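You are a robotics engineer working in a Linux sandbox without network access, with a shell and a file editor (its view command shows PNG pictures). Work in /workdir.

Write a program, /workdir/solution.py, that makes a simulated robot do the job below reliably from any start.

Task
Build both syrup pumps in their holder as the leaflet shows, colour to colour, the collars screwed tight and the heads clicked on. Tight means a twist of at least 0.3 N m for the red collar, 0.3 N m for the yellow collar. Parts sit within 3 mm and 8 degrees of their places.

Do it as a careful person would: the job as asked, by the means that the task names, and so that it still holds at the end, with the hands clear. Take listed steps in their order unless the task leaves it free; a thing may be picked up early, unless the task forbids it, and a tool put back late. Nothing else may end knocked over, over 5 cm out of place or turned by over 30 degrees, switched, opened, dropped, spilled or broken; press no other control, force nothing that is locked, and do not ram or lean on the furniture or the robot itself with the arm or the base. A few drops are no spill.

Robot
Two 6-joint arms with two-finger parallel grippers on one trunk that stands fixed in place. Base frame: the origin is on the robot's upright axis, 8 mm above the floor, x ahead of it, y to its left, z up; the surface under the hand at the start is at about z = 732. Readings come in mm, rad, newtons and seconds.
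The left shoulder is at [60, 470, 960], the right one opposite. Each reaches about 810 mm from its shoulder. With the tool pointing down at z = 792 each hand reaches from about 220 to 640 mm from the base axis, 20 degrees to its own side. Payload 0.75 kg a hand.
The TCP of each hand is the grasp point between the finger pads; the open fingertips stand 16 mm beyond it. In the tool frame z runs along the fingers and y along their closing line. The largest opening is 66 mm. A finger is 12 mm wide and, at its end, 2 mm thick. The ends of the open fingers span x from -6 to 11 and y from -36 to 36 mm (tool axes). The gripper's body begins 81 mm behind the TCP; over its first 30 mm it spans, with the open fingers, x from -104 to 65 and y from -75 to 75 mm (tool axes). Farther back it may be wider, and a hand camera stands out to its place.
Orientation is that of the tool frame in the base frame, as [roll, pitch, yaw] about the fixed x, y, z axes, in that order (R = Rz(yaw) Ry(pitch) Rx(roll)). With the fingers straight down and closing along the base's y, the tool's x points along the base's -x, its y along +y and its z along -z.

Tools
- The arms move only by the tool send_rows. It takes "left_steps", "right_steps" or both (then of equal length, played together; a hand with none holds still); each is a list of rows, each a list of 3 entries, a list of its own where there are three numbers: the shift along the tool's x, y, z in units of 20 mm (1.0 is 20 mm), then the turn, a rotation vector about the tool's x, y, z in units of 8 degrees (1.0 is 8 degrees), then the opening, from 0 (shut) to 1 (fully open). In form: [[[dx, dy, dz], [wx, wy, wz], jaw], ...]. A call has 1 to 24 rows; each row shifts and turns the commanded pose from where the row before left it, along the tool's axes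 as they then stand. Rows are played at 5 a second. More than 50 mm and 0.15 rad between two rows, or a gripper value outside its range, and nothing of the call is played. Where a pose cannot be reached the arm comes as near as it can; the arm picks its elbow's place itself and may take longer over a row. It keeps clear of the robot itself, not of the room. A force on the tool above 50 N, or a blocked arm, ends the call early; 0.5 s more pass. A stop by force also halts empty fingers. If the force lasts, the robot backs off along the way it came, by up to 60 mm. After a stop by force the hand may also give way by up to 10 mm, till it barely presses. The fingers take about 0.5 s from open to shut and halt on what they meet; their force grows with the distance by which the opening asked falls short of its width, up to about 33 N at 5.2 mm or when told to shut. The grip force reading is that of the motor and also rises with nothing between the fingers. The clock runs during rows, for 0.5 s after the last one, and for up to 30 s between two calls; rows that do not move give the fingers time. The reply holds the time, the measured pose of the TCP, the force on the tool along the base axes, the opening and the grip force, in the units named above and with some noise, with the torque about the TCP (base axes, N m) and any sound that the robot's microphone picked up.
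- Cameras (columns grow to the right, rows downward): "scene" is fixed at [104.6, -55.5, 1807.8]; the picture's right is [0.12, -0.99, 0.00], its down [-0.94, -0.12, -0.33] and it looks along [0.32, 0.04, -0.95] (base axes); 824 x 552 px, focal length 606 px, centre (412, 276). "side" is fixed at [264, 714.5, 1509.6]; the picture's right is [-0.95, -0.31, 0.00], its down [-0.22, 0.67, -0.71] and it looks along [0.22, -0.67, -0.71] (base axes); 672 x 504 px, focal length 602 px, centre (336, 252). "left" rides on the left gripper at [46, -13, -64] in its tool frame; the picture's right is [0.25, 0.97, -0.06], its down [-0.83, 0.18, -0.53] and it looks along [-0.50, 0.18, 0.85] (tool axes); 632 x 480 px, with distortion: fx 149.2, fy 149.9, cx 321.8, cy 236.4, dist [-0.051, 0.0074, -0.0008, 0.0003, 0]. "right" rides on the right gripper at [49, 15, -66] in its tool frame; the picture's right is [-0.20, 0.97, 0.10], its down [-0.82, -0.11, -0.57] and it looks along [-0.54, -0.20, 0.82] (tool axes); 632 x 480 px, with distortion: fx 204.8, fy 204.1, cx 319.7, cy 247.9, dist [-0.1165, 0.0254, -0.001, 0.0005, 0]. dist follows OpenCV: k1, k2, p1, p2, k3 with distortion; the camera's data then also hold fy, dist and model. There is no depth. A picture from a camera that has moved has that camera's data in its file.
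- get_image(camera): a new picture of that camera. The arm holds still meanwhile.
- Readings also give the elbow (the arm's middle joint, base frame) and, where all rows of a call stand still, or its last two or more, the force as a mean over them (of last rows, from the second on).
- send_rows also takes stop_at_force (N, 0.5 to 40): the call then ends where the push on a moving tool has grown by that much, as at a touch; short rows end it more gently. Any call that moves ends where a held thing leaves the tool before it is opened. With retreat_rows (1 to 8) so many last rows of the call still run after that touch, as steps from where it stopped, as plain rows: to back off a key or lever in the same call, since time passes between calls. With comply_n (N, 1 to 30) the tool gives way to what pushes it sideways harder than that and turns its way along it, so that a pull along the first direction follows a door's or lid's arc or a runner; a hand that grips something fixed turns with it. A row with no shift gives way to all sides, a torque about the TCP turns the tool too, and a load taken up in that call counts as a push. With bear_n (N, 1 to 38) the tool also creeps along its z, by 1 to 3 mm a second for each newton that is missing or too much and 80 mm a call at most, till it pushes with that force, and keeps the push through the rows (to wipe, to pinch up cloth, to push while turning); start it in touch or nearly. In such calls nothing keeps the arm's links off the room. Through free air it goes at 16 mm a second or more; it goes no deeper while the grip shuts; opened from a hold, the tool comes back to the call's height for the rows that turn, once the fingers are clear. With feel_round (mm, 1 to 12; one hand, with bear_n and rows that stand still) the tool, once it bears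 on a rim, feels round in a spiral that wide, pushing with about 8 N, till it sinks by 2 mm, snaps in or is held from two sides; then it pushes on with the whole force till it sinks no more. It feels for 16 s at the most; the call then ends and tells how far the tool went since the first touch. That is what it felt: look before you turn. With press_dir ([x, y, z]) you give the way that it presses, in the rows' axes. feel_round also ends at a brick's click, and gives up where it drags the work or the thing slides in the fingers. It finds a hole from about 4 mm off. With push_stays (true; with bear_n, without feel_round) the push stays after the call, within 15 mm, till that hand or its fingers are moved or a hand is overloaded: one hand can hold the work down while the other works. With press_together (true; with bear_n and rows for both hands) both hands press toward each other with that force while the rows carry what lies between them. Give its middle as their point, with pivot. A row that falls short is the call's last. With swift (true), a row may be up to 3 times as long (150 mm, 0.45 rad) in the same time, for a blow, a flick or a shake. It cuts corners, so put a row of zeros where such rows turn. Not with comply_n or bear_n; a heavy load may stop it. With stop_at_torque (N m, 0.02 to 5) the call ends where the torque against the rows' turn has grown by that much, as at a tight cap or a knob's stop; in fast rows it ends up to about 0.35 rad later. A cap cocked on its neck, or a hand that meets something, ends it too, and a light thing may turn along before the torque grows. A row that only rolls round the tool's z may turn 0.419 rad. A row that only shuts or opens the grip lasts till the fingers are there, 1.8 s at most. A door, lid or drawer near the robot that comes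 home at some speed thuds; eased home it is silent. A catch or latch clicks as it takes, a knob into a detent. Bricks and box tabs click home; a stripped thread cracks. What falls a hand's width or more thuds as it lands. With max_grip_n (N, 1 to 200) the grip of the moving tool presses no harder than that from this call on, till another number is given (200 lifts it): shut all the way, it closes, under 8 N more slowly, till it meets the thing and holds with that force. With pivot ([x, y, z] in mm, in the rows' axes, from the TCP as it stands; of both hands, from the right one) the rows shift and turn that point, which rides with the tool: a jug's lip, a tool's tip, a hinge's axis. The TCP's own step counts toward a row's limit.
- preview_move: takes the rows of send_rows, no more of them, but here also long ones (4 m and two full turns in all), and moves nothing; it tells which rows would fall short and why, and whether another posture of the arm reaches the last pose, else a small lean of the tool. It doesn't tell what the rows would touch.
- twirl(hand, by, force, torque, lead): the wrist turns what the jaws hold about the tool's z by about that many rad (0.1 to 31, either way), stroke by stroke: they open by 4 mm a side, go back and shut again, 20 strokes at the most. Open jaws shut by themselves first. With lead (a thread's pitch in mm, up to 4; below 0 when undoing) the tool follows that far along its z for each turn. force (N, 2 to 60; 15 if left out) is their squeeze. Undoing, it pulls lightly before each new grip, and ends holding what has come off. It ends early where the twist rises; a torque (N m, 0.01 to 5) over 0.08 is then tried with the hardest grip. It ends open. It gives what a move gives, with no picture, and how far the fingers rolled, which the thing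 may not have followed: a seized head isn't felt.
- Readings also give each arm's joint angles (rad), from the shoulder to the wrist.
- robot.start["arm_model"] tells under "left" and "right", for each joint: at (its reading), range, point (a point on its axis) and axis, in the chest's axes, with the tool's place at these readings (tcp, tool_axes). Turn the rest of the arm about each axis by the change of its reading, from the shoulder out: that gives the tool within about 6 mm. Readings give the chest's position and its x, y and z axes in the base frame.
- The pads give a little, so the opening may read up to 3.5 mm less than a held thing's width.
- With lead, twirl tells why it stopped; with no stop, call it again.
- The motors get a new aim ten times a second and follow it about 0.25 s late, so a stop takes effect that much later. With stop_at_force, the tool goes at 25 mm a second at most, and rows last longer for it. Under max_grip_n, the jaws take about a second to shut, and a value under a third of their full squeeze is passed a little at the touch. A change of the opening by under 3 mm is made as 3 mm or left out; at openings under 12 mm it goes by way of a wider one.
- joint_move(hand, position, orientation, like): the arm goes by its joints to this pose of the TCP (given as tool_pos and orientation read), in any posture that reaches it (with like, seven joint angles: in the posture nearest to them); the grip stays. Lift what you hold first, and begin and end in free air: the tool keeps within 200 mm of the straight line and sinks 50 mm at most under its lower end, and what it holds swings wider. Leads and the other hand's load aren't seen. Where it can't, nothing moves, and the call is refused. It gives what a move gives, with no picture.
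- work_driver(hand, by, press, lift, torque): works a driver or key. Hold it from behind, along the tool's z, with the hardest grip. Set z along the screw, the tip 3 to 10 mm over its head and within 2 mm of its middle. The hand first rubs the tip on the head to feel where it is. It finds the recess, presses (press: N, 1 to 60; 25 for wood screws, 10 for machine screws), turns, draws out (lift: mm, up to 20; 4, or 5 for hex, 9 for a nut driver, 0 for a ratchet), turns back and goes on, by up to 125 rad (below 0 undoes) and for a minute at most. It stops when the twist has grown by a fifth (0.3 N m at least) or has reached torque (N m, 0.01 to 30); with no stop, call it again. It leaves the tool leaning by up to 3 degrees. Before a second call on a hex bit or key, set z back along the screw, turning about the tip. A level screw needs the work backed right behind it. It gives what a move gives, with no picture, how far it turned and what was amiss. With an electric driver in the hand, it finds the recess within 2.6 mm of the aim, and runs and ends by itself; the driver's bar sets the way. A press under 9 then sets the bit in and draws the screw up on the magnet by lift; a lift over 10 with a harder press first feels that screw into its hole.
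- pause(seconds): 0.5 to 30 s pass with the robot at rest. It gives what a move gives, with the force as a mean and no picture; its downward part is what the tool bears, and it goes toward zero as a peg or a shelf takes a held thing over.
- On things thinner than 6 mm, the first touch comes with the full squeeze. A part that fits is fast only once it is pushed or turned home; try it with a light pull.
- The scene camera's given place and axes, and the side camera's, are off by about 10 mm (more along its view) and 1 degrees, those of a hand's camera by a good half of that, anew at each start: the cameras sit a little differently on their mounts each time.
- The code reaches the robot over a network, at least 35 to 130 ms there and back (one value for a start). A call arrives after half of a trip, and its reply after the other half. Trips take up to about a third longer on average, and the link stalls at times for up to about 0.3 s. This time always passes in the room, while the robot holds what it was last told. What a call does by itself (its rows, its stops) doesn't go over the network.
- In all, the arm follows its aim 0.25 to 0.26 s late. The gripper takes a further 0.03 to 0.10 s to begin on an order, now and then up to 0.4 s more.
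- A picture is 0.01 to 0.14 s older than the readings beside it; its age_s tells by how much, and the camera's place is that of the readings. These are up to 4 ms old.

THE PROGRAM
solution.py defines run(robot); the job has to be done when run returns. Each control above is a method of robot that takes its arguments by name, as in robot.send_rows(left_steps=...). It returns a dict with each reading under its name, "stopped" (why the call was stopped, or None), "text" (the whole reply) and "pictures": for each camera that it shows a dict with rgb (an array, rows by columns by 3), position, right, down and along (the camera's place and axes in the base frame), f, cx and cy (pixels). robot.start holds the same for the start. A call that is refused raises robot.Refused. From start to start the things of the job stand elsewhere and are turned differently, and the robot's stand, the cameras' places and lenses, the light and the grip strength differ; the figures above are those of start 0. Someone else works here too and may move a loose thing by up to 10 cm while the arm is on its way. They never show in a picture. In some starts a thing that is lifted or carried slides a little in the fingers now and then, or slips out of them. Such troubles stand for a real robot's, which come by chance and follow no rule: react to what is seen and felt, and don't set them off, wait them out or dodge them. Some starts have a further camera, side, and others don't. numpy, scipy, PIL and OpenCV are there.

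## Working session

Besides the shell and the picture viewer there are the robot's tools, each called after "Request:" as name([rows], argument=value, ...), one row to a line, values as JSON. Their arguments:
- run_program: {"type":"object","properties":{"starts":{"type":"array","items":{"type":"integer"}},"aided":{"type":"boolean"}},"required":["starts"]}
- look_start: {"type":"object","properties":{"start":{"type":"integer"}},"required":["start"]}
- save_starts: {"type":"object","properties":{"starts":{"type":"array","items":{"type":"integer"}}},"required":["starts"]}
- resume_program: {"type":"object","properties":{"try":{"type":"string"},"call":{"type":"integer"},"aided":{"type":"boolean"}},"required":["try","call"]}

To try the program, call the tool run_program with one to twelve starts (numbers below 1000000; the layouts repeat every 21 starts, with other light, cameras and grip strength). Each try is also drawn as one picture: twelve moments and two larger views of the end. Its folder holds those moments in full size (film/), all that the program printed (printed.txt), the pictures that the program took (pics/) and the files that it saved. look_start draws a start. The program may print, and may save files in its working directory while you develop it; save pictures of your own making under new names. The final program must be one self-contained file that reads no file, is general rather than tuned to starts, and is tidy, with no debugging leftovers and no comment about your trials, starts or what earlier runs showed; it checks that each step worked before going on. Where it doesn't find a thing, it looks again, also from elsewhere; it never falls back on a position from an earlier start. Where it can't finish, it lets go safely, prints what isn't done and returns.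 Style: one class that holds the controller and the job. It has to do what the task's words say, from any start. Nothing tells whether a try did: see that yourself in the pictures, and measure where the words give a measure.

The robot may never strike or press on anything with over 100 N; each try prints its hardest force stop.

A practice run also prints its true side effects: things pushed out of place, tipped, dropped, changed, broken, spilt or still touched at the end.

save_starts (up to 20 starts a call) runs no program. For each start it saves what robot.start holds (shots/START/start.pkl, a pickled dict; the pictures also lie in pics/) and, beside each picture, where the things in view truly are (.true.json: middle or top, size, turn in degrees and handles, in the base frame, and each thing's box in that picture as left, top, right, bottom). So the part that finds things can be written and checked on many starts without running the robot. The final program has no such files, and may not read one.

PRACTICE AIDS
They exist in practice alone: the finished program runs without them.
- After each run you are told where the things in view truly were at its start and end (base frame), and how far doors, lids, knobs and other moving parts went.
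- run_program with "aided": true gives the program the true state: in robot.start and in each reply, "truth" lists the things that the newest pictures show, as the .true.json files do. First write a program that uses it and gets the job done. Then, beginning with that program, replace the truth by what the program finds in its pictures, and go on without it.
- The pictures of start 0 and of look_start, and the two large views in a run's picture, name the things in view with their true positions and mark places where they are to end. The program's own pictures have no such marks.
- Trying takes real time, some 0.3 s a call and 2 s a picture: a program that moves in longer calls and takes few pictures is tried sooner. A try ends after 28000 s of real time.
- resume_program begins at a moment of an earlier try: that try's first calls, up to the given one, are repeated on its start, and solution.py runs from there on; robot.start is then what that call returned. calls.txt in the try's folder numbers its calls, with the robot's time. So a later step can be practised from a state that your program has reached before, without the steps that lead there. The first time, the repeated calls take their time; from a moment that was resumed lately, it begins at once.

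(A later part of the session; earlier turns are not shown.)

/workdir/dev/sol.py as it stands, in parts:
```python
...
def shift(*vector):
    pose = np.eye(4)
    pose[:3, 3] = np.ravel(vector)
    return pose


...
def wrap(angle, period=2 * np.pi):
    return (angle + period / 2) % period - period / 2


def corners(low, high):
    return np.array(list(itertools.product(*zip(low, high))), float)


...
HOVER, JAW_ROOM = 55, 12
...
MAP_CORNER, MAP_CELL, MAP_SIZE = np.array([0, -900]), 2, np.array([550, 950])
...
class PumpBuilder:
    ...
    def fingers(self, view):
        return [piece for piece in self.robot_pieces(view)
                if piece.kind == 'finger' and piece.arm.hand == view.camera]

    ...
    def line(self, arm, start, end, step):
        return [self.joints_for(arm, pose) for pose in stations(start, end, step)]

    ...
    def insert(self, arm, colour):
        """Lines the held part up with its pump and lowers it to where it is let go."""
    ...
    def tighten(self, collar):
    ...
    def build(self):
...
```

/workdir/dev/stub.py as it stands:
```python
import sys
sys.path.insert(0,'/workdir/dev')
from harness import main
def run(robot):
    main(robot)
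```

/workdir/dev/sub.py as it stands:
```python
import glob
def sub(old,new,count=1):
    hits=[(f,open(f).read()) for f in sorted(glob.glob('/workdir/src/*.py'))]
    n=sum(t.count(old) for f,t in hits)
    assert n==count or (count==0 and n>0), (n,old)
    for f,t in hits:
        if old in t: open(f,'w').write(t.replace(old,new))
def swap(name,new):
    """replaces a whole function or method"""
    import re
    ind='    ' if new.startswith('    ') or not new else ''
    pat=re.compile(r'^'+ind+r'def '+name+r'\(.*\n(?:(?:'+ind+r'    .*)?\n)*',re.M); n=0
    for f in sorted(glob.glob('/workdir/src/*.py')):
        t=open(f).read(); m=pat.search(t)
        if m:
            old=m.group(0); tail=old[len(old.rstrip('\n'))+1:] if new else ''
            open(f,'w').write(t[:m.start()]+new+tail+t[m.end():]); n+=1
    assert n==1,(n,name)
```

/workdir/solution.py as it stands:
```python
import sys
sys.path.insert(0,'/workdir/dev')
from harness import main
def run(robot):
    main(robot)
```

```bash
cd /workdir; cat src/40_estimate*
```

```text
class PumpBuilder:
    """The controller and the job."""

    def __init__(self, robot):
        self.robot = robot
        self.clicked = False
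        self.knocks = 0
        self.mishaps = []                                    # the tool poses at setbacks
        self.scale = 1.0
        self.cover = np.array([[0.05 ** 2]])
        self.nodes = []
        self.things = []
        self.missing = [
            self.add_node(np.eye(4), np.zeros(6), kind=kind,
                          colour=colour if looks.hue is None or kind == 'holder' else None,
                          arm=None, pump=None, doubt=0, sought=0)
            for kind, looks in LOOKS.items()
            for colour in COLOURS[:1 if kind in ('holder', 'leaflet') else 2]]
        self.table = None
        self.lenses = {}
        self.mounts = {}
        self.stand = self.add_node(shift(-738 * Z), [0, 0, 9, 0, 0, 0])
        self.arms = {hand: self.make_arm(hand) for hand in SHOULDERS}
        self.take_readings(robot.start)
        for name in ('scene', *SHOULDERS):
            picture = (robot.start['pictures'].get(name)
                       or robot.get_image(camera=name)['pictures'][name])
            self.lenses[name] = make_lens(picture)
            if name in self.arms:
                pose, spread = inverse(self.arms[name].read) @ given_pose(picture), (5, 0.01)
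            else:
                pose, spread = given_pose(picture), (11, 0.018)
            self.mounts[name] = self.add_node(pose, np.repeat(spread, 3), given=pose)

    def make_arm(self, hand):
        errors = [self.add_node(np.eye(4), np.r_[[5 if k == 0 else 0.6] * 3,
                                                 0.003 + 0.04 * np.eye(3)[axis]])
                  for k, (_, axis) in enumerate(JOINTS)]
        return Record(hand=hand, side=np.sign(SHOULDERS[hand][1]), errors=errors,
                      command=None, aim=None, trim=np.zeros(6), way=np.zeros(6),
                      held=None, grip=None, opening=66)

    def take_readings(self, reply):
        self.reply = reply
        for hand, arm in self.arms.items():
            if arm.held and arm.held.kind == 'head':
                self.clicked |= 'snap' in reply['text'].partition('heard')[2]
            arm.read = shift(reply[f'{hand}_tool_pos'])
            arm.read[:3, :3] = Rotation.from_euler('xyz', reply[f'{hand}_orientation']).as_matrix()
            angles = np.delete(reply[f'{hand}_joint angles'], 2)
            angles[[0, 3, 5]] *= -arm.side
            arm.joints = sharpened(angles, inverse(shift(SHOULDERS[hand])) @ arm.read, 150)
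            arm.width = reply[f'{hand}_grip_width']
            arm.force = np.array(reply[f'{hand}_contact_force'])
            arm.torque = np.array(reply[f'{hand}_wrist_torque'])

    # ------------------------------------------------------------ the filter

    def add_node(self, pose, spread, **fields):
        """A pose that the filter estimates; its error is a twist in its own frame."""
        count = len(self.cover)
        self.cover = np.pad(self.cover, (0, 6))
        node = Record(slot=slice(count, count + 6), pose=pose, **fields)
        self.cover[node.slot, node.slot] = np.diag(np.square(spread))
        self.nodes.append(node)
        return node

    def put(self, thing, pose, shifts, turns):
        """Starts a thing's estimate afresh."""
        thing.pose = pose
        self.cover[thing.slot] = self.cover[:, thing.slot] = 0
        self.loosen([thing], shifts, turns)

    def loosen(self, things, shifts, turns, about=None):
        """Lets things have moved as one, about the first one's foot or in the frame given."""
        about = shift(self.pose_of(things[0])[:3, 3]) if about is None else about
        carry = np.zeros((len(self.cover), 6))
        for thing in things:
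            carry[thing.slot] = adjoint(inverse(self.pose_of(thing)) @ about)
        spread = np.r_[np.broadcast_to(shifts, 3), np.broadcast_to(turns, 3)]
        self.cover += carry * spread ** 2 @ carry.T

    def remember(self):
        return self.scale, self.cover.copy(), [node.pose for node in self.nodes]

    def recall(self, state):
        self.scale, self.cover = state[0], state[1].copy()
        for node, pose in zip(self.nodes, state[2]):
            node.pose = pose

    def follow(self, links):
        """The pose at the end of a chain of fixed poses and nodes, and its rates by the state."""
        pose, rates = np.eye(4), np.zeros((6, len(self.cover)))
        for link in links:
            if isinstance(link, Record):
                pose = pose @ link.pose
                rates[:, link.slot] = adjoint(pose)
            else:
                pose = pose @ link
        return pose, rates

    def arm_chain(self, arm, joints=None):
        if arm is None:
            return []
        links = [self.stand, shift(SHOULDERS[arm.hand])]
        for (offset, axis), error, angle in zip(JOINTS, arm.errors,
                                                arm.joints if joints is None else joints):
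            links += [offset, error, turn(axis, angle)]
        return links + [FLANGE]

    def tool(self, arm, joints=None):
        """Where the tool truly is at these joint readings, or at the present ones."""
        return self.follow(self.arm_chain(arm, joints))[0]

    def pose_of(self, thing):
        return thing.pose if thing.arm is None else self.tool(thing.arm) @ thing.pose

    def hand_over(self, thing, arm):
        """From now on the thing rides with this arm, or with none."""
        pose, rates = self.follow(self.arm_chain(thing.arm) + [thing])
        parent, parent_rates = self.follow(self.arm_chain(arm))
        change = np.eye(len(self.cover))
        change[thing.slot] = adjoint(inverse(pose)) @ (rates - parent_rates)
        self.cover = change @ self.cover @ change.T
        if thing.arm:
            thing.arm.held = None
        thing.pose, thing.arm = inverse(parent) @ pose, arm
        if arm:
            arm.held = thing

    def nudge(self, step):
        self.scale *= 1 + step[0]
        for node in self.nodes:
            node.pose = node.pose @ twist(step[node.slot])

    # ------------------------------------------------------------ looking

    def snap(self, camera):
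        picture = self.robot.get_image(camera=camera)['pictures'][camera]
        if camera in self.arms:
            tool = given_pose(picture) @ inverse(self.mounts[camera].given)
            self.arms[camera].joints = sharpened(self.arms[camera].joints,
                                                 inverse(shift(SHOULDERS[camera])) @ tool, 1500)
        view = Record(camera=camera, lens=self.lenses[camera], shaded=None,
                      joints={hand: arm.joints for hand, arm in self.arms.items()},
                      widths={hand: arm.width for hand, arm in self.arms.items()})
        image, view.table = develop(picture['rgb'], view.lens, self.camera_pose(view))
        view.images, view.hues = (image, tint(image)), classify(image, view.table)
        return view

    def camera_pose(self, view):
        return self.follow(self.camera_chain(view))[0]

    def camera_chain(self, view):
        arm = self.arms.get(view.camera)
        carrier = self.arm_chain(arm, view.joints[arm.hand]) if arm else [self.stand]
        return carrier + [self.mounts[view.camera]]

    def hand_pieces(self, arm, width):
        """(kind, side, pose in the tool's frame) of the pieces of a hand."""
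        return [(kind, side, shift(side * width / 2 * Y))
                for kind in ('finger', 'knuckle') for side in (1, -1)] + [
            ('palm', None, np.eye(4)), ('camera', None, shift(self.mounts[arm.hand].pose[:3, 3]))]

    def robot_pieces(self, view):
        pieces = []
        for hand, arm in self.arms.items():
            links = link_poses(view.joints[hand])
            listed = self.hand_pieces(arm, view.widths[hand])
            listed.append(('forearm', None, inverse(links[-1]) @ links[2]))
            pieces += [Record(slot=(hand, kind, side), kind=kind, colour=side, pose=pose, arm=arm)
                       for kind, side, pose in listed[:4 if hand == view.camera else None]]
        return pieces

    def sight(self, view, wanted, whole=False):
        """Draws what a view should show; gives the drawing and the wanted things' outlines."""
        camera, camera_rates = self.follow(self.camera_chain(view))
        to_camera = inverse(camera)
        carriers = {hand: self.follow(self.arm_chain(arm, view.joints[hand]))
                    for hand, arm in self.arms.items()}
        others = [thing for thing in self.things + self.robot_pieces(view)
                  if all(thing.slot != one.slot for one in wanted)]
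        items = [(model(thing.kind, thing.colour),
                  to_camera @ (carriers[thing.arm.hand][0] if thing.arm else np.eye(4))
                  @ thing.pose, self.size_of(thing), thing is view.shaded)
                 for thing in wanted + others]
        boxes = np.array([pixel_box(view.lens, apply(pose, size * shape.box), 10)
                          for shape, pose, size, _ in items[:len(wanted)]]
                         + [((0, 0), view.lens.size * whole)])
        boxes = boxes[(boxes[:, 1] - boxes[:, 0]).min(1) > 14]
        if not len(boxes):
            return None, []
        drawing = draw(view, items, camera[2, :3], boxes[:, 0].min(0), boxes[:, 1].max(0))
        seen = []
        modes = [int(thing.kind == 'spring') for thing in wanted]
        for index, outline in enumerate(outlines(view.lens, drawing, modes)):
            if outline is None or outline.length < 14:
                continue
            thing = wanted[index]
            carrier, rates = carriers[thing.arm.hand] if thing.arm else self.follow([])
            if isinstance(thing.slot, slice):
                rates = rates + self.follow([carrier, thing])[1]
            grows = np.eye(1, len(self.cover)) * (thing.kind in SCALED)
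            outline.rates = np.r_[adjoint(to_camera) @ (rates - camera_rates), grows]
            outline.play = np.zeros((7, 12))
            for k, (hand, arm) in enumerate(self.arms.items()):
                share = (thing.arm is arm) - (view.camera == hand)
                outline.play[:6, 6 * k:6 * k + 6] = (adjoint(to_camera @ carriers[hand][0])
                                                     * ARM_PLAY * share)
            outline.thing, outline.index, outline.origin = thing, index, items[index][1][:3, 3]
            outline.drawing = drawing
            outline.zoom = view.lens.focal[0] / outline.points[:, 2].mean()
            seen.append(outline)
        return drawing, seen

    def size_of(self, thing):
        return self.scale if thing.kind in SCALED else getattr(thing, 'size', 1)

    def expected_spread(self, seen):
        rates = np.vstack([outline.rates for outline in seen])
        play = np.vstack([outline.play for outline in seen])
        return rates, rates @ self.cover @ rates.T + play @ play.T

    def coarse_shifts(self, view, seen):
        """The shift of each outline in the picture, as far as they agree with each other."""
        rates = block_diag(*[pixel_rates(view.lens, np.tile(outline.points.mean(0), (2, 1)),
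                                         np.eye(2), outline.origin) for outline in seen])
        spread = rates @ self.expected_spread(seen)[1] @ rates.T
        widths = np.sqrt(np.diag(spread).reshape(-1, 2).max(1))
        spread += np.diag(np.repeat(1 + np.minimum(0.2 * widths, 2), 2) ** 2)
        options = [likely_shifts(view.images[outline.mode], outline, int(min(3 * width + 4, 64)))
                   for outline, width in zip(seen, widths)]
        return agreeing_shifts(options, spread,
                               [np.clip(outline.length / 4, 15, 40) for outline in seen])

    def absorb(self, view, wanted):
        """Fits the state to a view.  Gives the outlines in sight, each with its score (0 to 1)."""
        drawing, seen = self.sight(view, wanted)
        shifts = self.coarse_shifts(view, seen) if seen else {}
        results = {outline.index: outline for outline in seen}
        for outline in seen:
            outline.score = 0
        offsets = {seen[k].index: offset for k, offset in shifts.items()}
        total, shrink = np.zeros(len(self.cover)), 0
        for reach in (4, 3, 3, 2.5, 2.5, 2.5):
            seen = [outline for outline in seen if outline.index in offsets]
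            if not seen:
                self.nudge(-total)
                return list(results.values())
            for outline in seen:
                outline.offsets, outline.quality, outline.strength = edge_offsets(
                    view.images[outline.mode], drawing, outline, offsets[outline.index],
                    reach * np.clip(outline.zoom, 1, 3 if reach > 3 else 1.5))
                outline.guess = outline.normals @ offsets[outline.index]
                results[outline.index] = outline
            estimate, shrink, moved = self.fit_edges(view, seen, total)
            self.nudge(estimate - total)
            total = estimate
            if moved < 1.2:
                break
            offsets = {outline.index: np.zeros(2) for outline in seen}
            drawing, seen = self.sight(view, wanted)
        self.cover -= (shrink + shrink.T) / 2
        matched = [outline for outline in results.values() if outline.score]
        unmatched = [outline.thing for outline in results.values() if not outline.score]
        if matched and unmatched and reach < 4:
            return matched + self.absorb(view, unmatched)
        return list(results.values())

    def fit_edges(self, view, seen, total):
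        """One robust Kalman step: the state's change, its covariance's, and the pixels moved."""
        rates, spread = self.expected_spread(seen)
        so_far = (rates @ total).reshape(-1, 7)
        for outline in seen:
            outward = ((outline.pixels - outline.pixels.mean(0)) * outline.normals).sum(1)
            outline.rows = pixel_rates(view.lens, outline.points, outline.normals, outline.origin)
            outline.noise = np.hypot(0.45, 0.35 * outline.zoom)
            outline.biases = outline.noise * np.c_[0.35 * outline.normals, 0.6 * np.sign(outward)]
            outline.misfit = outline.offsets - outline.guess
        for softness in (4, 2.5, 1.6, 1.3):
            blocks, pulls = [], []
            for outline, done in zip(seen, so_far):
                weights = (outline.quality * outline.strength / outline.noise ** 2
                           / (1 + (outline.misfit / softness / outline.noise) ** 2) ** 2
                           * min(outline.length / 4, 60) / len(outline.pixels))
                if softness < 2:
                    weights = weights * np.clip((outline.score - 0.2) / 0.25, 0, 1) ** 2
                weighted = outline.biases.T * weights
                outline.unbias = outline.biases @ np.linalg.solve(
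                    weighted @ outline.biases + np.eye(3), weighted)
                weighted = (outline.rows - outline.unbias @ outline.rows).T * weights
                blocks.append(weighted @ outline.rows)
                pulls.append(weighted @ (outline.offsets + outline.rows @ done))
            information = block_diag(*blocks)
            blend = inverse(np.eye(len(spread)) + information @ spread)
            pull = blend @ np.concatenate(pulls)
            moved = 0
            for outline, change in zip(seen, (spread @ pull).reshape(-1, 7) - so_far):
                left = outline.offsets - outline.rows @ change
                outline.misfit = left - outline.unbias @ left
                outline.score = np.average(
                    outline.quality * np.exp(-0.5 * (left / (2 * outline.noise)) ** 2),
                    weights=outline.strength)
                moved = max(moved, np.percentile(abs(outline.rows @ change), 90))
        gain = self.cover @ rates.T
        return gain @ pull, gain @ blend @ information @ gain.T, moved
```

```bash
cd /workdir; export OPENBLAS_NUM_THREADS=1; awk 'length>100{print FILENAME": "FNR": "$0}' src/*; cat > dev/lint.py <<'EOF'
import ast,re,collections
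s=open('/workdir/dev/sol.py').read(); t=ast.parse(s)
words=collections.Counter(re.findall(r'[A-Za-z_]\w*',s))
for n in ast.walk(t):
    if isinstance(n,ast.FunctionDef):
        if words[n.name]<2 and n.name not in('run','__init__'): print('unused def',n.name)
        loads={x.id for x in ast.walk(n) if isinstance(x,ast.Name) and isinstance(x.ctx,ast.Load)}
        for a in n.args.args+n.args.kwonlyargs:
            if a.arg not in loads and a.arg!='self': print('unused arg',n.name,a.arg)
        for x in ast.walk(n):
            if isinstance(x,ast.Name) and isinstance(x.ctx,ast.Store) and x.id not in loads and x.id!='_': print('unused local',n.name,x.id)
        if n.end_lineno-n.lineno>45: print('long',n.name,n.end_lineno-n.lineno)
for n in t.body:
    for x in ast.walk(n) if isinstance(n,(ast.Assign,ast.Import,ast.ImportFrom)) else ():
        name=x.id if isinstance(x,ast.Name) and isinstance(x.ctx,ast.Store) else (x.asname or x.name) if isinstance(x,ast.alias) else None
        if name and words[name]<2: print('unused name',name)
st={x.attr for x in ast.walk(t) if isinstance(x,ast.Attribute) and isinstance(x.ctx,ast.Store)}|{k.arg for x in ast.walk(t) if isinstance(x,ast.Call) and getattr(x.func,'id','')=='Record' for k in x.keywords}
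ld={x.attr for x in ast.walk(t) if isinstance(x,ast.Attribute) and isinstance(x.ctx,ast.Load)}
print('attrs never read',st-ld)
EOF
python dev/lint.py; grep -n "wrap(" dev/sol.py | cut -c1-120; cat dev/build.sh; sed -n '1,68p' src/30_vision*; grep -n "^def \|#" src/30_vision* | sed -n '8,60p' | cut -c1-130
```

```text
src/45_find.py: 91:         """Fits a thing from a rough pose.  One that lies may lean on another, so it gets two goes."""
long model 60
attrs never read {None}
89:def wrap(angle, period=2 * np.pi):
1292:            joints = joints + wrap(goal - self.postures(arm, self.tool(arm, joints))[0])
2035:            error = wrap(yaw_of(self.all_of('holder')[0].pose) - yaw_of(self.pose_of(head)))
#!/bin/sh
cd /workdir; cat src/[0-9]*.py > dev/sol.py
# ---------------------------------------------------------------- drawing and matching

FINE = 2                                                     # rays per pixel, each way
HUES = ('blue', 'red', 'yellow', 'wood', 'dark', 'pale', 'table')
TABLE, UNSEEN, EXPLAINED = 6, 7, 8                           # two indices, and a flag on one
OPPONENT = np.array([[1 / 3, 1 / 3, 1 / 3], [0.6, -0.6, 0], [0.3, 0.3, -0.6]])


def make_lens(picture):
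    height, width = picture['rgb'].shape[:2]
    lens = Record(size=np.array([width, height]), dist=np.array(picture.get('dist', np.zeros(5))),
                  focal=np.array([picture['f'], picture.get('fy', picture['f'])]),
                  centre=np.array([picture['cx'], picture['cy']]) - 0.5)
    grid = np.stack(np.meshgrid(np.arange(width), np.arange(height)), -1).reshape(-1, 2)
    rays = unproject(lens, grid).reshape(height, width, 3).astype(F32)
    lens.rays = cv2.resize(rays, None, fx=FINE, fy=FINE)
    lens.widest = 1.1 * (rays[..., :2] ** 2).sum(-1).max()
    return lens


def given_pose(picture):
    """The camera pose that a picture's data state."""
    left, _, right = np.linalg.svd(np.c_[picture['right'], picture['down'], picture['along']])
    pose = shift(picture['position'])
    pose[:3, :3] = left @ right
    return pose


def unproject(lens, pixels):
    flat = ((pixels - lens.centre) / lens.focal).reshape(-1, 1, 2)
    flat = cv2.undistortPointsIter(flat, np.eye(3), lens.dist, None, None, (1, 25, 0))[:, 0]
    return np.c_[flat, np.ones(len(flat))]


def project(lens, points):
    depth = np.maximum(points[..., 2], 0.01)
    x, y = points[..., 0] / depth, points[..., 1] / depth
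    shrink = np.sqrt(lens.widest / np.maximum(x * x + y * y, lens.widest))
    x, y = x * shrink, y * shrink
    k1, k2, p1, p2, k3 = lens.dist
    r = x * x + y * y
    gain = 1 + r * (k1 + r * (k2 + r * k3))
    return np.stack([x * gain + 2 * p1 * x * y + p2 * (r + 2 * x * x),
                     y * gain + 2 * p2 * x * y + p1 * (r + 2 * y * y)],
                    -1) * lens.focal + lens.centre


def pixel_box(lens, points, margin):
    """The pixels that a convex set of points in the camera's frame can cover."""
    if points[:, 2].max() < 3:
        return np.zeros(2, int), np.zeros(2, int)
    pixels = project(lens, chords(points, 7) if np.ptp(points, axis=0).max()
                     > 0.3 * points[:, 2].min() else points)
    return (np.clip(pixels.min(0) - margin, 0, lens.size).astype(int),
            np.clip(pixels.max(0) + margin + 1, 0, lens.size).astype(int))


def sample(image, pixels):
    return cv2.remap(image, pixels.astype(F32), None, cv2.INTER_LINEAR,
                     borderMode=cv2.BORDER_REPLICATE)


def ground_spots(lens, camera, stride):
    """Where the rays through a picture's pixels meet the plane of the table top."""
    rays = lens.rays[::stride * FINE, ::stride * FINE] @ camera[:3, :3].T
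    return camera[:2, 3] + rays[..., :2] * camera[2, 3] / np.maximum(-rays[..., 2:], 1e-3)


48:def pixel_box(lens, points, margin):
58:def sample(image, pixels):
63:def ground_spots(lens, camera, stride):
69:def develop(rgb, lens, camera):
81:def classify(image, table):
92:def tint(image):
98:def gradients(image):
103:def cast_hull(solid, eye, rays, up):
119:def cast_sphere(solid, eye, rays, up):
125:def cast_tube(solid, eye, rays, up):
151:def shade(rgb, mask, brightness):
162:def draw(view, items, up, low, high):
199:def outlines(lens, drawing, modes):
243:def likely_shifts(image, outline, radius):
259:def agreeing_shifts(options, spread, worths):
286:def edge_offsets(image, drawing, outline, offset, reach):
313:def pixel_rates(lens, points, directions, origin):
```

```bash
cd /workdir; export OPENBLAS_NUM_THREADS=1; cat > tmp/ed.py <<'EOF'
import sys,json; sys.path.insert(0,'/workdir/dev')
from sub import sub, swap
def note(line,text): sub(line+'\n',line.ljust(61)+'# '+text+'\n')
sub('''def wrap(angle, period=2 * np.pi):
    return (angle + period / 2) % period - period / 2
''','''def wrap(angle):
    return (angle + np.pi) % (2 * np.pi) - np.pi
''')
sub('One that lies may lean on another, so it gets two goes.','A lying one may lean on another, so it gets two goes.')
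sub('shift(-738 * Z)','shift(-TABLE_HEIGHT * Z)')
sub('GRID_CELL = 3\n','TABLE_HEIGHT = 738'.ljust(61)+'# roughly; the cameras tell the rest\n'+'GRID_CELL = 3'.ljust(61)+'# the grid on which things are sought\n')
sub('SLIDES = [shift','# The ways in which a held thing may have slid and swung in the fingers.\nSLIDES = [shift')
note('WRIGGLES = (0, 0, 0.06, -0.06, 0)','turns that free a part that sticks')
note('HOVER, JAW_ROOM = 55, 12','room over a grasp, and in the jaws')
sub('MAP_CORNER, MAP_CELL, MAP_SIZE =','# The height map for planning, and the margins by which it is widened.\nMAP_CORNER, MAP_CELL, MAP_SIZE =')
note('PLATFORM = corners((-50, -640, 0), (185, 640, 105))','what the arms stand on')
note('        self.clicked = False\n        self.knocks = 0','')  if 0 else None
sub('''        self.clicked = False
        self.knocks = 0
''','        self.clicked = False'.ljust(61)+'# the held head has snapped on\n'+'        self.knocks = 0'.ljust(61)+'# moves that ended against something\n')
note('        self.scale = 1.0',"the parts' size against the models")
note('        self.cover = np.array([[0.05 ** 2]])','covariance of the scale and the nodes')
sub('''        self.things = []
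        self.missing = [''','''        # A thing is either known or missing.  arm: what holds it.  pump: what it is fitted to.
        # doubt: how many views in a row lacked it.  sought: how often it was looked for in vain.
        self.things = []
        self.missing = [''')
sub('''        except (LookupError, RuntimeError, self.robot.Refused) as trouble:
''','''        except troubles as trouble:
''')
sub('''        tries = Counter()
''','''        tries, troubles = Counter(), (LookupError, RuntimeError, ValueError, self.robot.Refused)
''')
sub('with suppress(RuntimeError, self.robot.Refused):','with suppress(*troubles):')
sub('''    def tighten(self, collar):
''','''    def tighten(self, collar):
        """Screws a collar down stroke by stroke, until its twist shows that it is tight."""
''')
sub('''    def build(self):
''','''    def build(self):
        """Does the job.  RuntimeError marks a setback worth another try; LookupError ends it."""
''')
EOF
python tmp/ed.py && sh dev/build.sh && python dev/lint.py; awk 'length>100{print FNR": "$0}' dev/sol.py; cp dev/sol.py solution.py; python -c "import solution"; cp -r src tmp/src_040; grep -n "open(\|print(" solution.py
```

```text
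long model 60
attrs never read {None}
1595:            print(f'The {kind} was let go over the {colour} barrel and lies nowhere else.')
2144:            print(f'{colour} {kind}: {setback}; trying again')
2159:            print('Both pumps are built.')
2161:            print(f'Stopped: {trouble}. Not done:',
```

Request:
run_program(starts=[102,103,104,105,106,107])

```text
start 102: the program ran to its end; ended at 1318 s after 862 calls; force stops 0; side effects: none; picture: runs/040_start102/film.png
truly, at the start (base frame, mm): strawberry bottle middle [308.0, 445.0, 785.0], turned 122.0 degrees; pump barrel middle [272.0, 198.0, 787.0], turned -174.0 degrees; valve ball middle [565.0, 238.0, 762.0], turned -65.0 degrees; pump spring middle [622.0, 294.0, 751.0], turned 83.0 degrees; pump plunger middle [416.0, 305.0, 763.0], turned 79.0 degrees; mango bottle middle [709.0, -188.0, 785.0], turned -92.0 degrees; pump barrel middle [488.0, -322.0, 787.0], turned -164.0 degrees; valve ball middle [549.0, -148.0, 762.0], turned -71.0 degrees; pump spring middle [478.0, -18.0, 751.0], turned 4.0 degrees; pump plunger middle [404.0, -96.0, 763.0], turned 74.0 degrees; red collar middle [606.0, -16.0, 750.0], turned 31.0 degrees; red pump head middle [465.0, 101.0, 747.0], turned -159.0 degrees; yellow collar middle [613.0, -82.0, 750.0], turned -175.0 degrees; yellow pump head middle [256.0, 261.0, 747.0], turned -1.0 degrees; drying rack middle [527.0, 319.0, 754.0], turned -65.0 degrees; drying rack middle [579.0, -233.0, 754.0], turned -71.0 degrees
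truly, at the end (base frame, mm): strawberry bottle middle [528.0, 87.0, 789.0], turned 95.0 degrees; pump barrel middle [529.0, 86.0, 800.0], turned 160.0 degrees; valve ball middle [529.0, 86.0, 791.0], turned -83.0 degrees; pump spring middle [529.0, 87.0, 817.0], turned 52.0 degrees; pump plunger middle [529.0, 86.0, 860.0], turned 14.0 degrees; mango bottle middle [539.0, -18.0, 789.0], turned -86.0 degrees; pump barrel middle [539.0, -19.0, 800.0], turned 144.0 degrees; valve ball middle [539.0, -19.0, 791.0], turned -172.0 degrees; pump spring middle [538.0, -18.0, 817.0], turned 25.0 degrees; pump plunger middle [539.0, -18.0, 860.0], turned 18.0 degrees; red collar middle [528.0, 87.0, 841.0], turned -42.0 degrees; red pump head middle [514.0, 85.0, 888.0], turned -84.0 degrees; yellow collar middle [539.0, -18.0, 841.0], turned 47.0 degrees; yellow pump head middle [524.0, -20.0, 888.0], turned -84.0 degrees; drying rack middle [527.0, 319.0, 754.0], turned -65.0 degrees
Both pumps are built.

start 103: the program ran to its end; ended at 1066 s after 742 calls; force stops 0; side effects: none; picture: runs/040_start103/film.png
truly, at the start (base frame, mm): strawberry bottle middle [349.0, 328.0, 789.0], turned -74.0 degrees; pump barrel middle [452.0, 131.0, 791.0], turned -60.0 degrees; valve ball middle [532.0, 187.0, 767.0], turned -89.0 degrees; pump spring middle [353.0, -14.0, 756.0], turned -104.0 degrees; pump plunger middle [399.0, 146.0, 768.0], turned -147.0 degrees; mango bottle middle [648.0, -179.0, 789.0], turned -126.0 degrees; pump barrel middle [649.0, -261.0, 791.0], turned 163.0 degrees; valve ball middle [527.0, -258.0, 767.0], turned -94.0 degrees; pump spring middle [395.0, -135.0, 756.0], turned -120.0 degrees; pump plunger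 middle [561.0, -154.0, 768.0], turned 109.0 degrees; red collar middle [631.0, 166.0, 755.0], turned 67.0 degrees; red pump head middle [651.0, 43.0, 752.0], turned 99.0 degrees; yellow collar middle [392.0, -253.0, 755.0], turned 53.0 degrees; yellow pump head middle [628.0, -74.0, 752.0], turned -14.0 degrees; drying rack middle [521.0, -345.0, 759.0], turned -94.0 degrees; drying rack middle [531.0, 274.0, 759.0], turned -89.0 degrees
truly, at the end (base frame, mm): strawberry bottle middle [491.0, 0.0, 793.0], turned 1.0 degrees; pump barrel middle [491.0, 0.0, 803.0], turned -34.0 degrees; pump spring middle [491.0, 1.0, 820.0], turned -69.0 degrees; pump plunger middle [492.0, 0.0, 862.0], turned -106.0 degrees; mango bottle middle [494.0, -102.0, 793.0], turned -89.0 degrees; pump barrel middle [494.0, -102.0, 803.0], turned -176.0 degrees; valve ball middle [494.0, -102.0, 795.0], turned -61.0 degrees; pump spring middle [494.0, -102.0, 820.0], turned -119.0 degrees; pump plunger middle [494.0, -102.0, 862.0], turned 45.0 degrees; red collar middle [491.0, 0.0, 843.0], turned 96.0 degrees; red pump head middle [478.0, 0.0, 889.0], turned -88.0 degrees; yellow collar middle [494.0, -102.0, 843.0], turned 97.0 degrees; yellow pump head middle [480.0, -103.0, 889.0], turned -89.0 degrees; drying rack middle [521.0, -345.0, 759.0], turned -94.0 degrees; drying rack middle [531.0, 274.0, 759.0], turned -89.0 degrees
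Both pumps are built.

start 104: the program ran to its end; ended at 1054 s after 739 calls; force stops 0; side effects: none; picture: runs/040_start104/film.png
truly, at the start (base frame, mm): strawberry bottle middle [659.0, 156.0, 787.0], turned -94.0 degrees; pump barrel middle [394.0, 301.0, 789.0], turned -44.0 degrees; valve ball middle [483.0, 216.0, 763.0], turned -93.0 degrees; pump spring middle [567.0, 419.0, 752.0], turned -40.0 degrees; pump plunger middle [752.0, 316.0, 764.0], turned 121.0 degrees; mango bottle middle [503.0, -400.0, 787.0], turned -171.0 degrees; pump barrel middle [633.0, -470.0, 789.0], turned 75.0 degrees; valve ball middle [620.0, -159.0, 763.0], turned -91.0 degrees; pump spring middle [523.0, -231.0, 752.0], turned -15.0 degrees; pump plunger middle [446.0, -291.0, 764.0], turned -106.0 degrees; red collar middle [598.0, 286.0, 751.0], turned -36.0 degrees; red pump head middle [345.0, -51.0, 748.0], turned -114.0 degrees; yellow collar middle [412.0, 120.0, 751.0], turned -114.0 degrees; yellow pump head middle [415.0, -58.0, 748.0], turned -131.0 degrees; drying rack middle [618.0, -250.0, 755.0], turned -91.0 degrees; drying rack middle [487.0, 308.0, 755.0], turned -93.0 degrees
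truly, at the end (base frame, mm): strawberry bottle middle [547.0, 67.0, 791.0], turned -88.0 degrees; pump barrel middle [547.0, 68.0, 802.0], turned -4.0 degrees; pump spring middle [547.0, 67.0, 819.0], turned -43.0 degrees; pump plunger middle [547.0, 67.0, 864.0], turned 73.0 degrees; mango bottle middle [552.0, -40.0, 791.0], turned -178.0 degrees; pump barrel middle [551.0, -40.0, 802.0], turned 91.0 degrees; pump spring middle [551.0, -39.0, 819.0], turned -51.0 degrees; pump plunger middle [551.0, -40.0, 864.0], turned -147.0 degrees; red collar middle [547.0, 67.0, 844.0], turned 33.0 degrees; red pump head middle [532.0, 66.0, 892.0], turned -87.0 degrees; yellow collar middle [552.0, -40.0, 844.0], turned -65.0 degrees; yellow pump head middle [537.0, -41.0, 892.0], turned -87.0 degrees; drying rack middle [487.0, 308.0, 755.0], turned -93.0 degrees
Both pumps are built.

start 105: the program ran to its end; ended at 1311 s after 845 calls; force stops 0; side effects: none; picture: runs/040_start105/film.png
truly, at the start (base frame, mm): strawberry bottle middle [446.0, 54.0, 782.0], turned 113.0 degrees; pump barrel middle [659.0, 68.0, 784.0], turned 47.0 degrees; valve ball middle [486.0, 160.0, 759.0], turned -78.0 degrees; pump spring middle [620.0, 426.0, 748.0], turned 113.0 degrees; pump plunger middle [516.0, 41.0, 764.0], turned 22.0 degrees; mango bottle middle [405.0, -358.0, 782.0], turned -138.0 degrees; pump barrel middle [462.0, -70.0, 784.0], turned -32.0 degrees; valve ball middle [596.0, -268.0, 759.0], turned -88.0 degrees; pump spring middle [619.0, -149.0, 748.0], turned 10.0 degrees; pump plunger middle [395.0, -467.0, 760.0], turned 13.0 degrees; red collar middle [639.0, -48.0, 747.0], turned -132.0 degrees; red pump head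 middle [347.0, -28.0, 744.0], turned 29.0 degrees; yellow collar middle [405.0, -144.0, 747.0], turned -14.0 degrees; yellow pump head middle [594.0, 312.0, 744.0], turned 87.0 degrees; drying rack middle [467.0, 247.0, 750.0], turned -78.0 degrees
truly, at the end (base frame, mm): strawberry bottle middle [521.0, 25.0, 786.0], turned 85.0 degrees; pump barrel middle [522.0, 25.0, 796.0], turned 12.0 degrees; pump spring middle [522.0, 25.0, 813.0], turned 111.0 degrees; pump plunger middle [522.0, 25.0, 856.0], turned -121.0 degrees; mango bottle middle [510.0, -79.0, 786.0], turned -96.0 degrees; pump barrel middle [510.0, -80.0, 796.0], turned -30.0 degrees; valve ball middle [510.0, -80.0, 788.0], turned -84.0 degrees; pump spring middle [511.0, -79.0, 813.0], turned 6.0 degrees; pump plunger middle [510.0, -79.0, 856.0], turned -32.0 degrees; red collar middle [521.0, 25.0, 837.0], turned 107.0 degrees; red pump head middle [508.0, 27.0, 884.0], turned -96.0 degrees; yellow collar middle [510.0, -79.0, 837.0], turned -41.0 degrees; yellow pump head middle [496.0, -78.0, 884.0], turned -96.0 degrees; drying rack middle [466.0, 248.0, 750.0], turned -78.0 degrees; drying rack middle [599.0, -357.0, 750.0], turned -87.0 degrees
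Both pumps are built.

start 106: the program ran to its end; ended at 1286 s after 840 calls; force stops 0; side effects: none; picture: runs/040_start106/film.png
truly, at the start (base frame, mm): strawberry bottle middle [451.0, 210.0, 795.0], turned 5.0 degrees; pump barrel middle [500.0, 324.0, 797.0], turned 1.0 degrees; pump spring middle [533.0, 413.0, 761.0], turned -178.0 degrees; pump plunger middle [415.0, 128.0, 773.0], turned 13.0 degrees; mango bottle middle [377.0, -530.0, 795.0], turned 2.0 degrees; pump barrel middle [612.0, -251.0, 797.0], turned -127.0 degrees; valve ball middle [490.0, -215.0, 772.0], turned -90.0 degrees; pump spring middle [632.0, 40.0, 761.0], turned 121.0 degrees; pump plunger middle [348.0, -346.0, 773.0], turned 149.0 degrees; red collar middle [658.0, 145.0, 760.0], turned 152.0 degrees; red pump head middle [315.0, -102.0, 757.0], turned 60.0 degrees; yellow collar middle [735.0, -407.0, 760.0], turned -1.0 degrees; yellow pump head middle [405.0, -69.0, 757.0], turned -154.0 degrees; drying rack middle [490.0, -306.0, 763.0], turned -90.0 degrees
truly, at the end (base frame, mm): strawberry bottle middle [522.0, 20.0, 800.0], turned 82.0 degrees; pump barrel middle [522.0, 20.0, 810.0], turned -68.0 degrees; pump plunger middle [522.0, 21.0, 871.0], turned -12.0 degrees; mango bottle middle [510.0, -86.0, 800.0], turned 84.0 degrees; pump barrel middle [511.0, -86.0, 810.0], turned -98.0 degrees; valve ball middle [511.0, -86.0, 802.0], turned -85.0 degrees; pump spring middle [510.0, -86.0, 827.0], turned 166.0 degrees; pump plunger middle [510.0, -86.0, 871.0], turned -84.0 degrees; red collar middle [522.0, 20.0, 852.0], turned 100.0 degrees; red pump head middle [508.0, 22.0, 900.0], turned -97.0 degrees; yellow collar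 middle [510.0, -86.0, 852.0], turned 48.0 degrees; yellow pump head middle [496.0, -84.0, 900.0], turned -97.0 degrees; drying rack middle [490.0, -306.0, 763.0], turned -90.0 degrees
red bottle: the bottle is not where it was seen; trying again
red ball: the ball has shifted in the fingers; trying again
red ball: the ball has shifted in the fingers; trying again
Both pumps are built.

start 107: the program ran to its end; ended at 1122 s after 778 calls; force stops 0; side effects: none; picture: runs/040_start107/film.png
truly, at the start (base frame, mm): strawberry bottle middle [628.0, 373.0, 779.0], turned -38.0 degrees; pump barrel middle [503.0, 412.0, 781.0], turned 11.0 degrees; valve ball middle [508.0, 133.0, 757.0], turned -78.0 degrees; pump spring middle [695.0, 183.0, 746.0], turned 70.0 degrees; pump plunger middle [348.0, 352.0, 758.0], turned -30.0 degrees; mango bottle middle [316.0, -262.0, 779.0], turned -70.0 degrees; pump barrel middle [572.0, -288.0, 791.0], turned 84.0 degrees; valve ball middle [609.0, -232.0, 757.0], turned -113.0 degrees; pump spring middle [578.0, -146.0, 746.0], turned 29.0 degrees; pump plunger middle [631.0, -150.0, 758.0], turned -130.0 degrees; red collar middle [287.0, 203.0, 745.0], turned -140.0 degrees; red pump head middle [580.0, -29.0, 742.0], turned 150.0 degrees; yellow collar middle [374.0, 17.0, 745.0], turned 37.0 degrees; yellow pump head middle [444.0, -164.0, 742.0], turned 50.0 degrees; drying rack middle [490.0, 217.0, 748.0], turned -78.0 degrees; drying rack middle [576.0, -311.0, 748.0], turned -113.0 degrees
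truly, at the end (base frame, mm): strawberry bottle middle [498.0, 27.0, 783.0], turned -87.0 degrees; valve ball middle [498.0, 27.0, 785.0], turned -135.0 degrees; pump spring middle [497.0, 27.0, 809.0], turned 42.0 degrees; pump plunger middle [498.0, 26.0, 851.0], turned -132.0 degrees; mango bottle middle [505.0, -74.0, 783.0], turned -87.0 degrees; pump barrel middle [506.0, -73.0, 793.0], turned 110.0 degrees; valve ball middle [506.0, -73.0, 785.0], turned -106.0 degrees; pump spring middle [506.0, -73.0, 809.0], turned 32.0 degrees; pump plunger middle [506.0, -73.0, 851.0], turned -130.0 degrees; red collar middle [498.0, 27.0, 832.0], turned 49.0 degrees; red pump head middle [484.0, 26.0, 877.0], turned -87.0 degrees; yellow collar middle [505.0, -74.0, 832.0], turned 50.0 degrees; yellow pump head middle [492.0, -74.0, 877.0], turned -86.0 degrees
Both pumps are built.
```

```bash
cd /workdir; tail -n 8 runs/040*/printed.txt
```

```text
==> runs/040_start102/printed.txt <==
Both pumps are built.

==> runs/040_start103/printed.txt <==
Both pumps are built.

==> runs/040_start104/printed.txt <==
Both pumps are built.

==> runs/040_start105/printed.txt <==
Both pumps are built.

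==> runs/040_start106/printed.txt <==
red bottle: the bottle is not where it was seen; trying again
red ball: the ball has shifted in the fingers; trying again
red ball: the ball has shifted in the fingers; trying again
Both pumps are built.

==> runs/040_start107/printed.txt <==
Both pumps are built.
```

View /workdir/runs/040_start106/film.png

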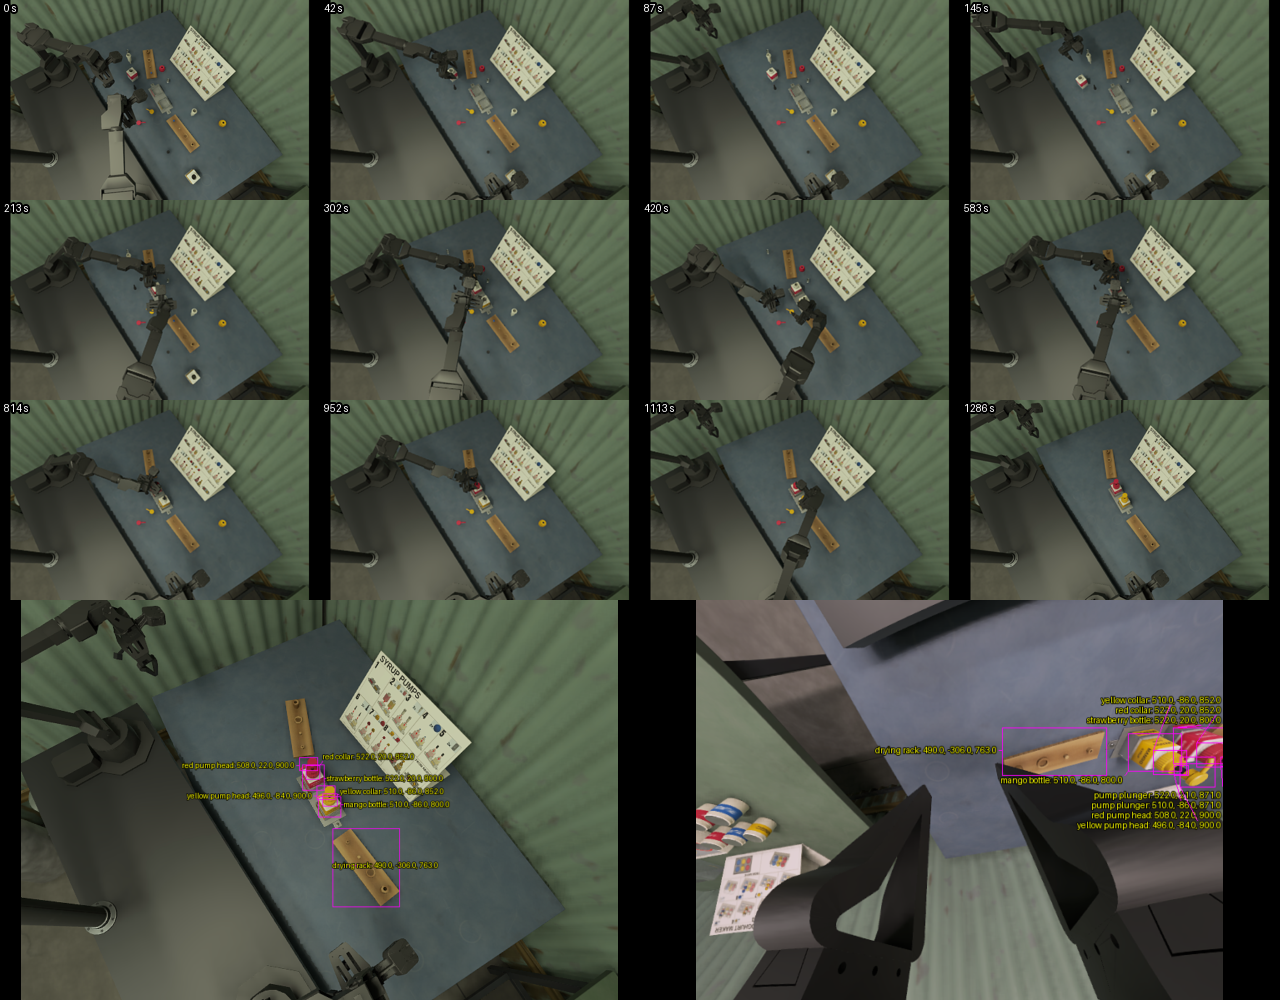

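```bash
cd /workdir; ls runs/040_start106; ls runs/040_start106/pics | wc -l; ls runs/040_start106/pics | sed -n '1,6p;200,204p'; grep -n "max_grip_n" runs/040_start106/calls.txt | cut -c1-150 | head -12; sed -n '230,236p' runs/040_start106/calls.txt | cut -c1-160; df -h /workdir | tail -1
```

```text
calls.txt
film
film.png
pics
printed.txt
solution.py
452
000_left.json
000_left.png
000_right.json
000_right.png
000_scene.json
000_scene.png
296_right.png
301_right.json
301_right.png
303_right.json
303_right.png
230 429.6 s get_image
231 429.7 s get_image
232 437.1 s send_rows
233 442.6 s send_rows
234 445.8 s send_rows
235 445.9 s get_image
236 447.9 s send_rows
/dev/vda        252G   23G   60G  28% /
```

```bash
cd /workdir; cp dev/stub.py solution.py
```

```text
(no output)
```

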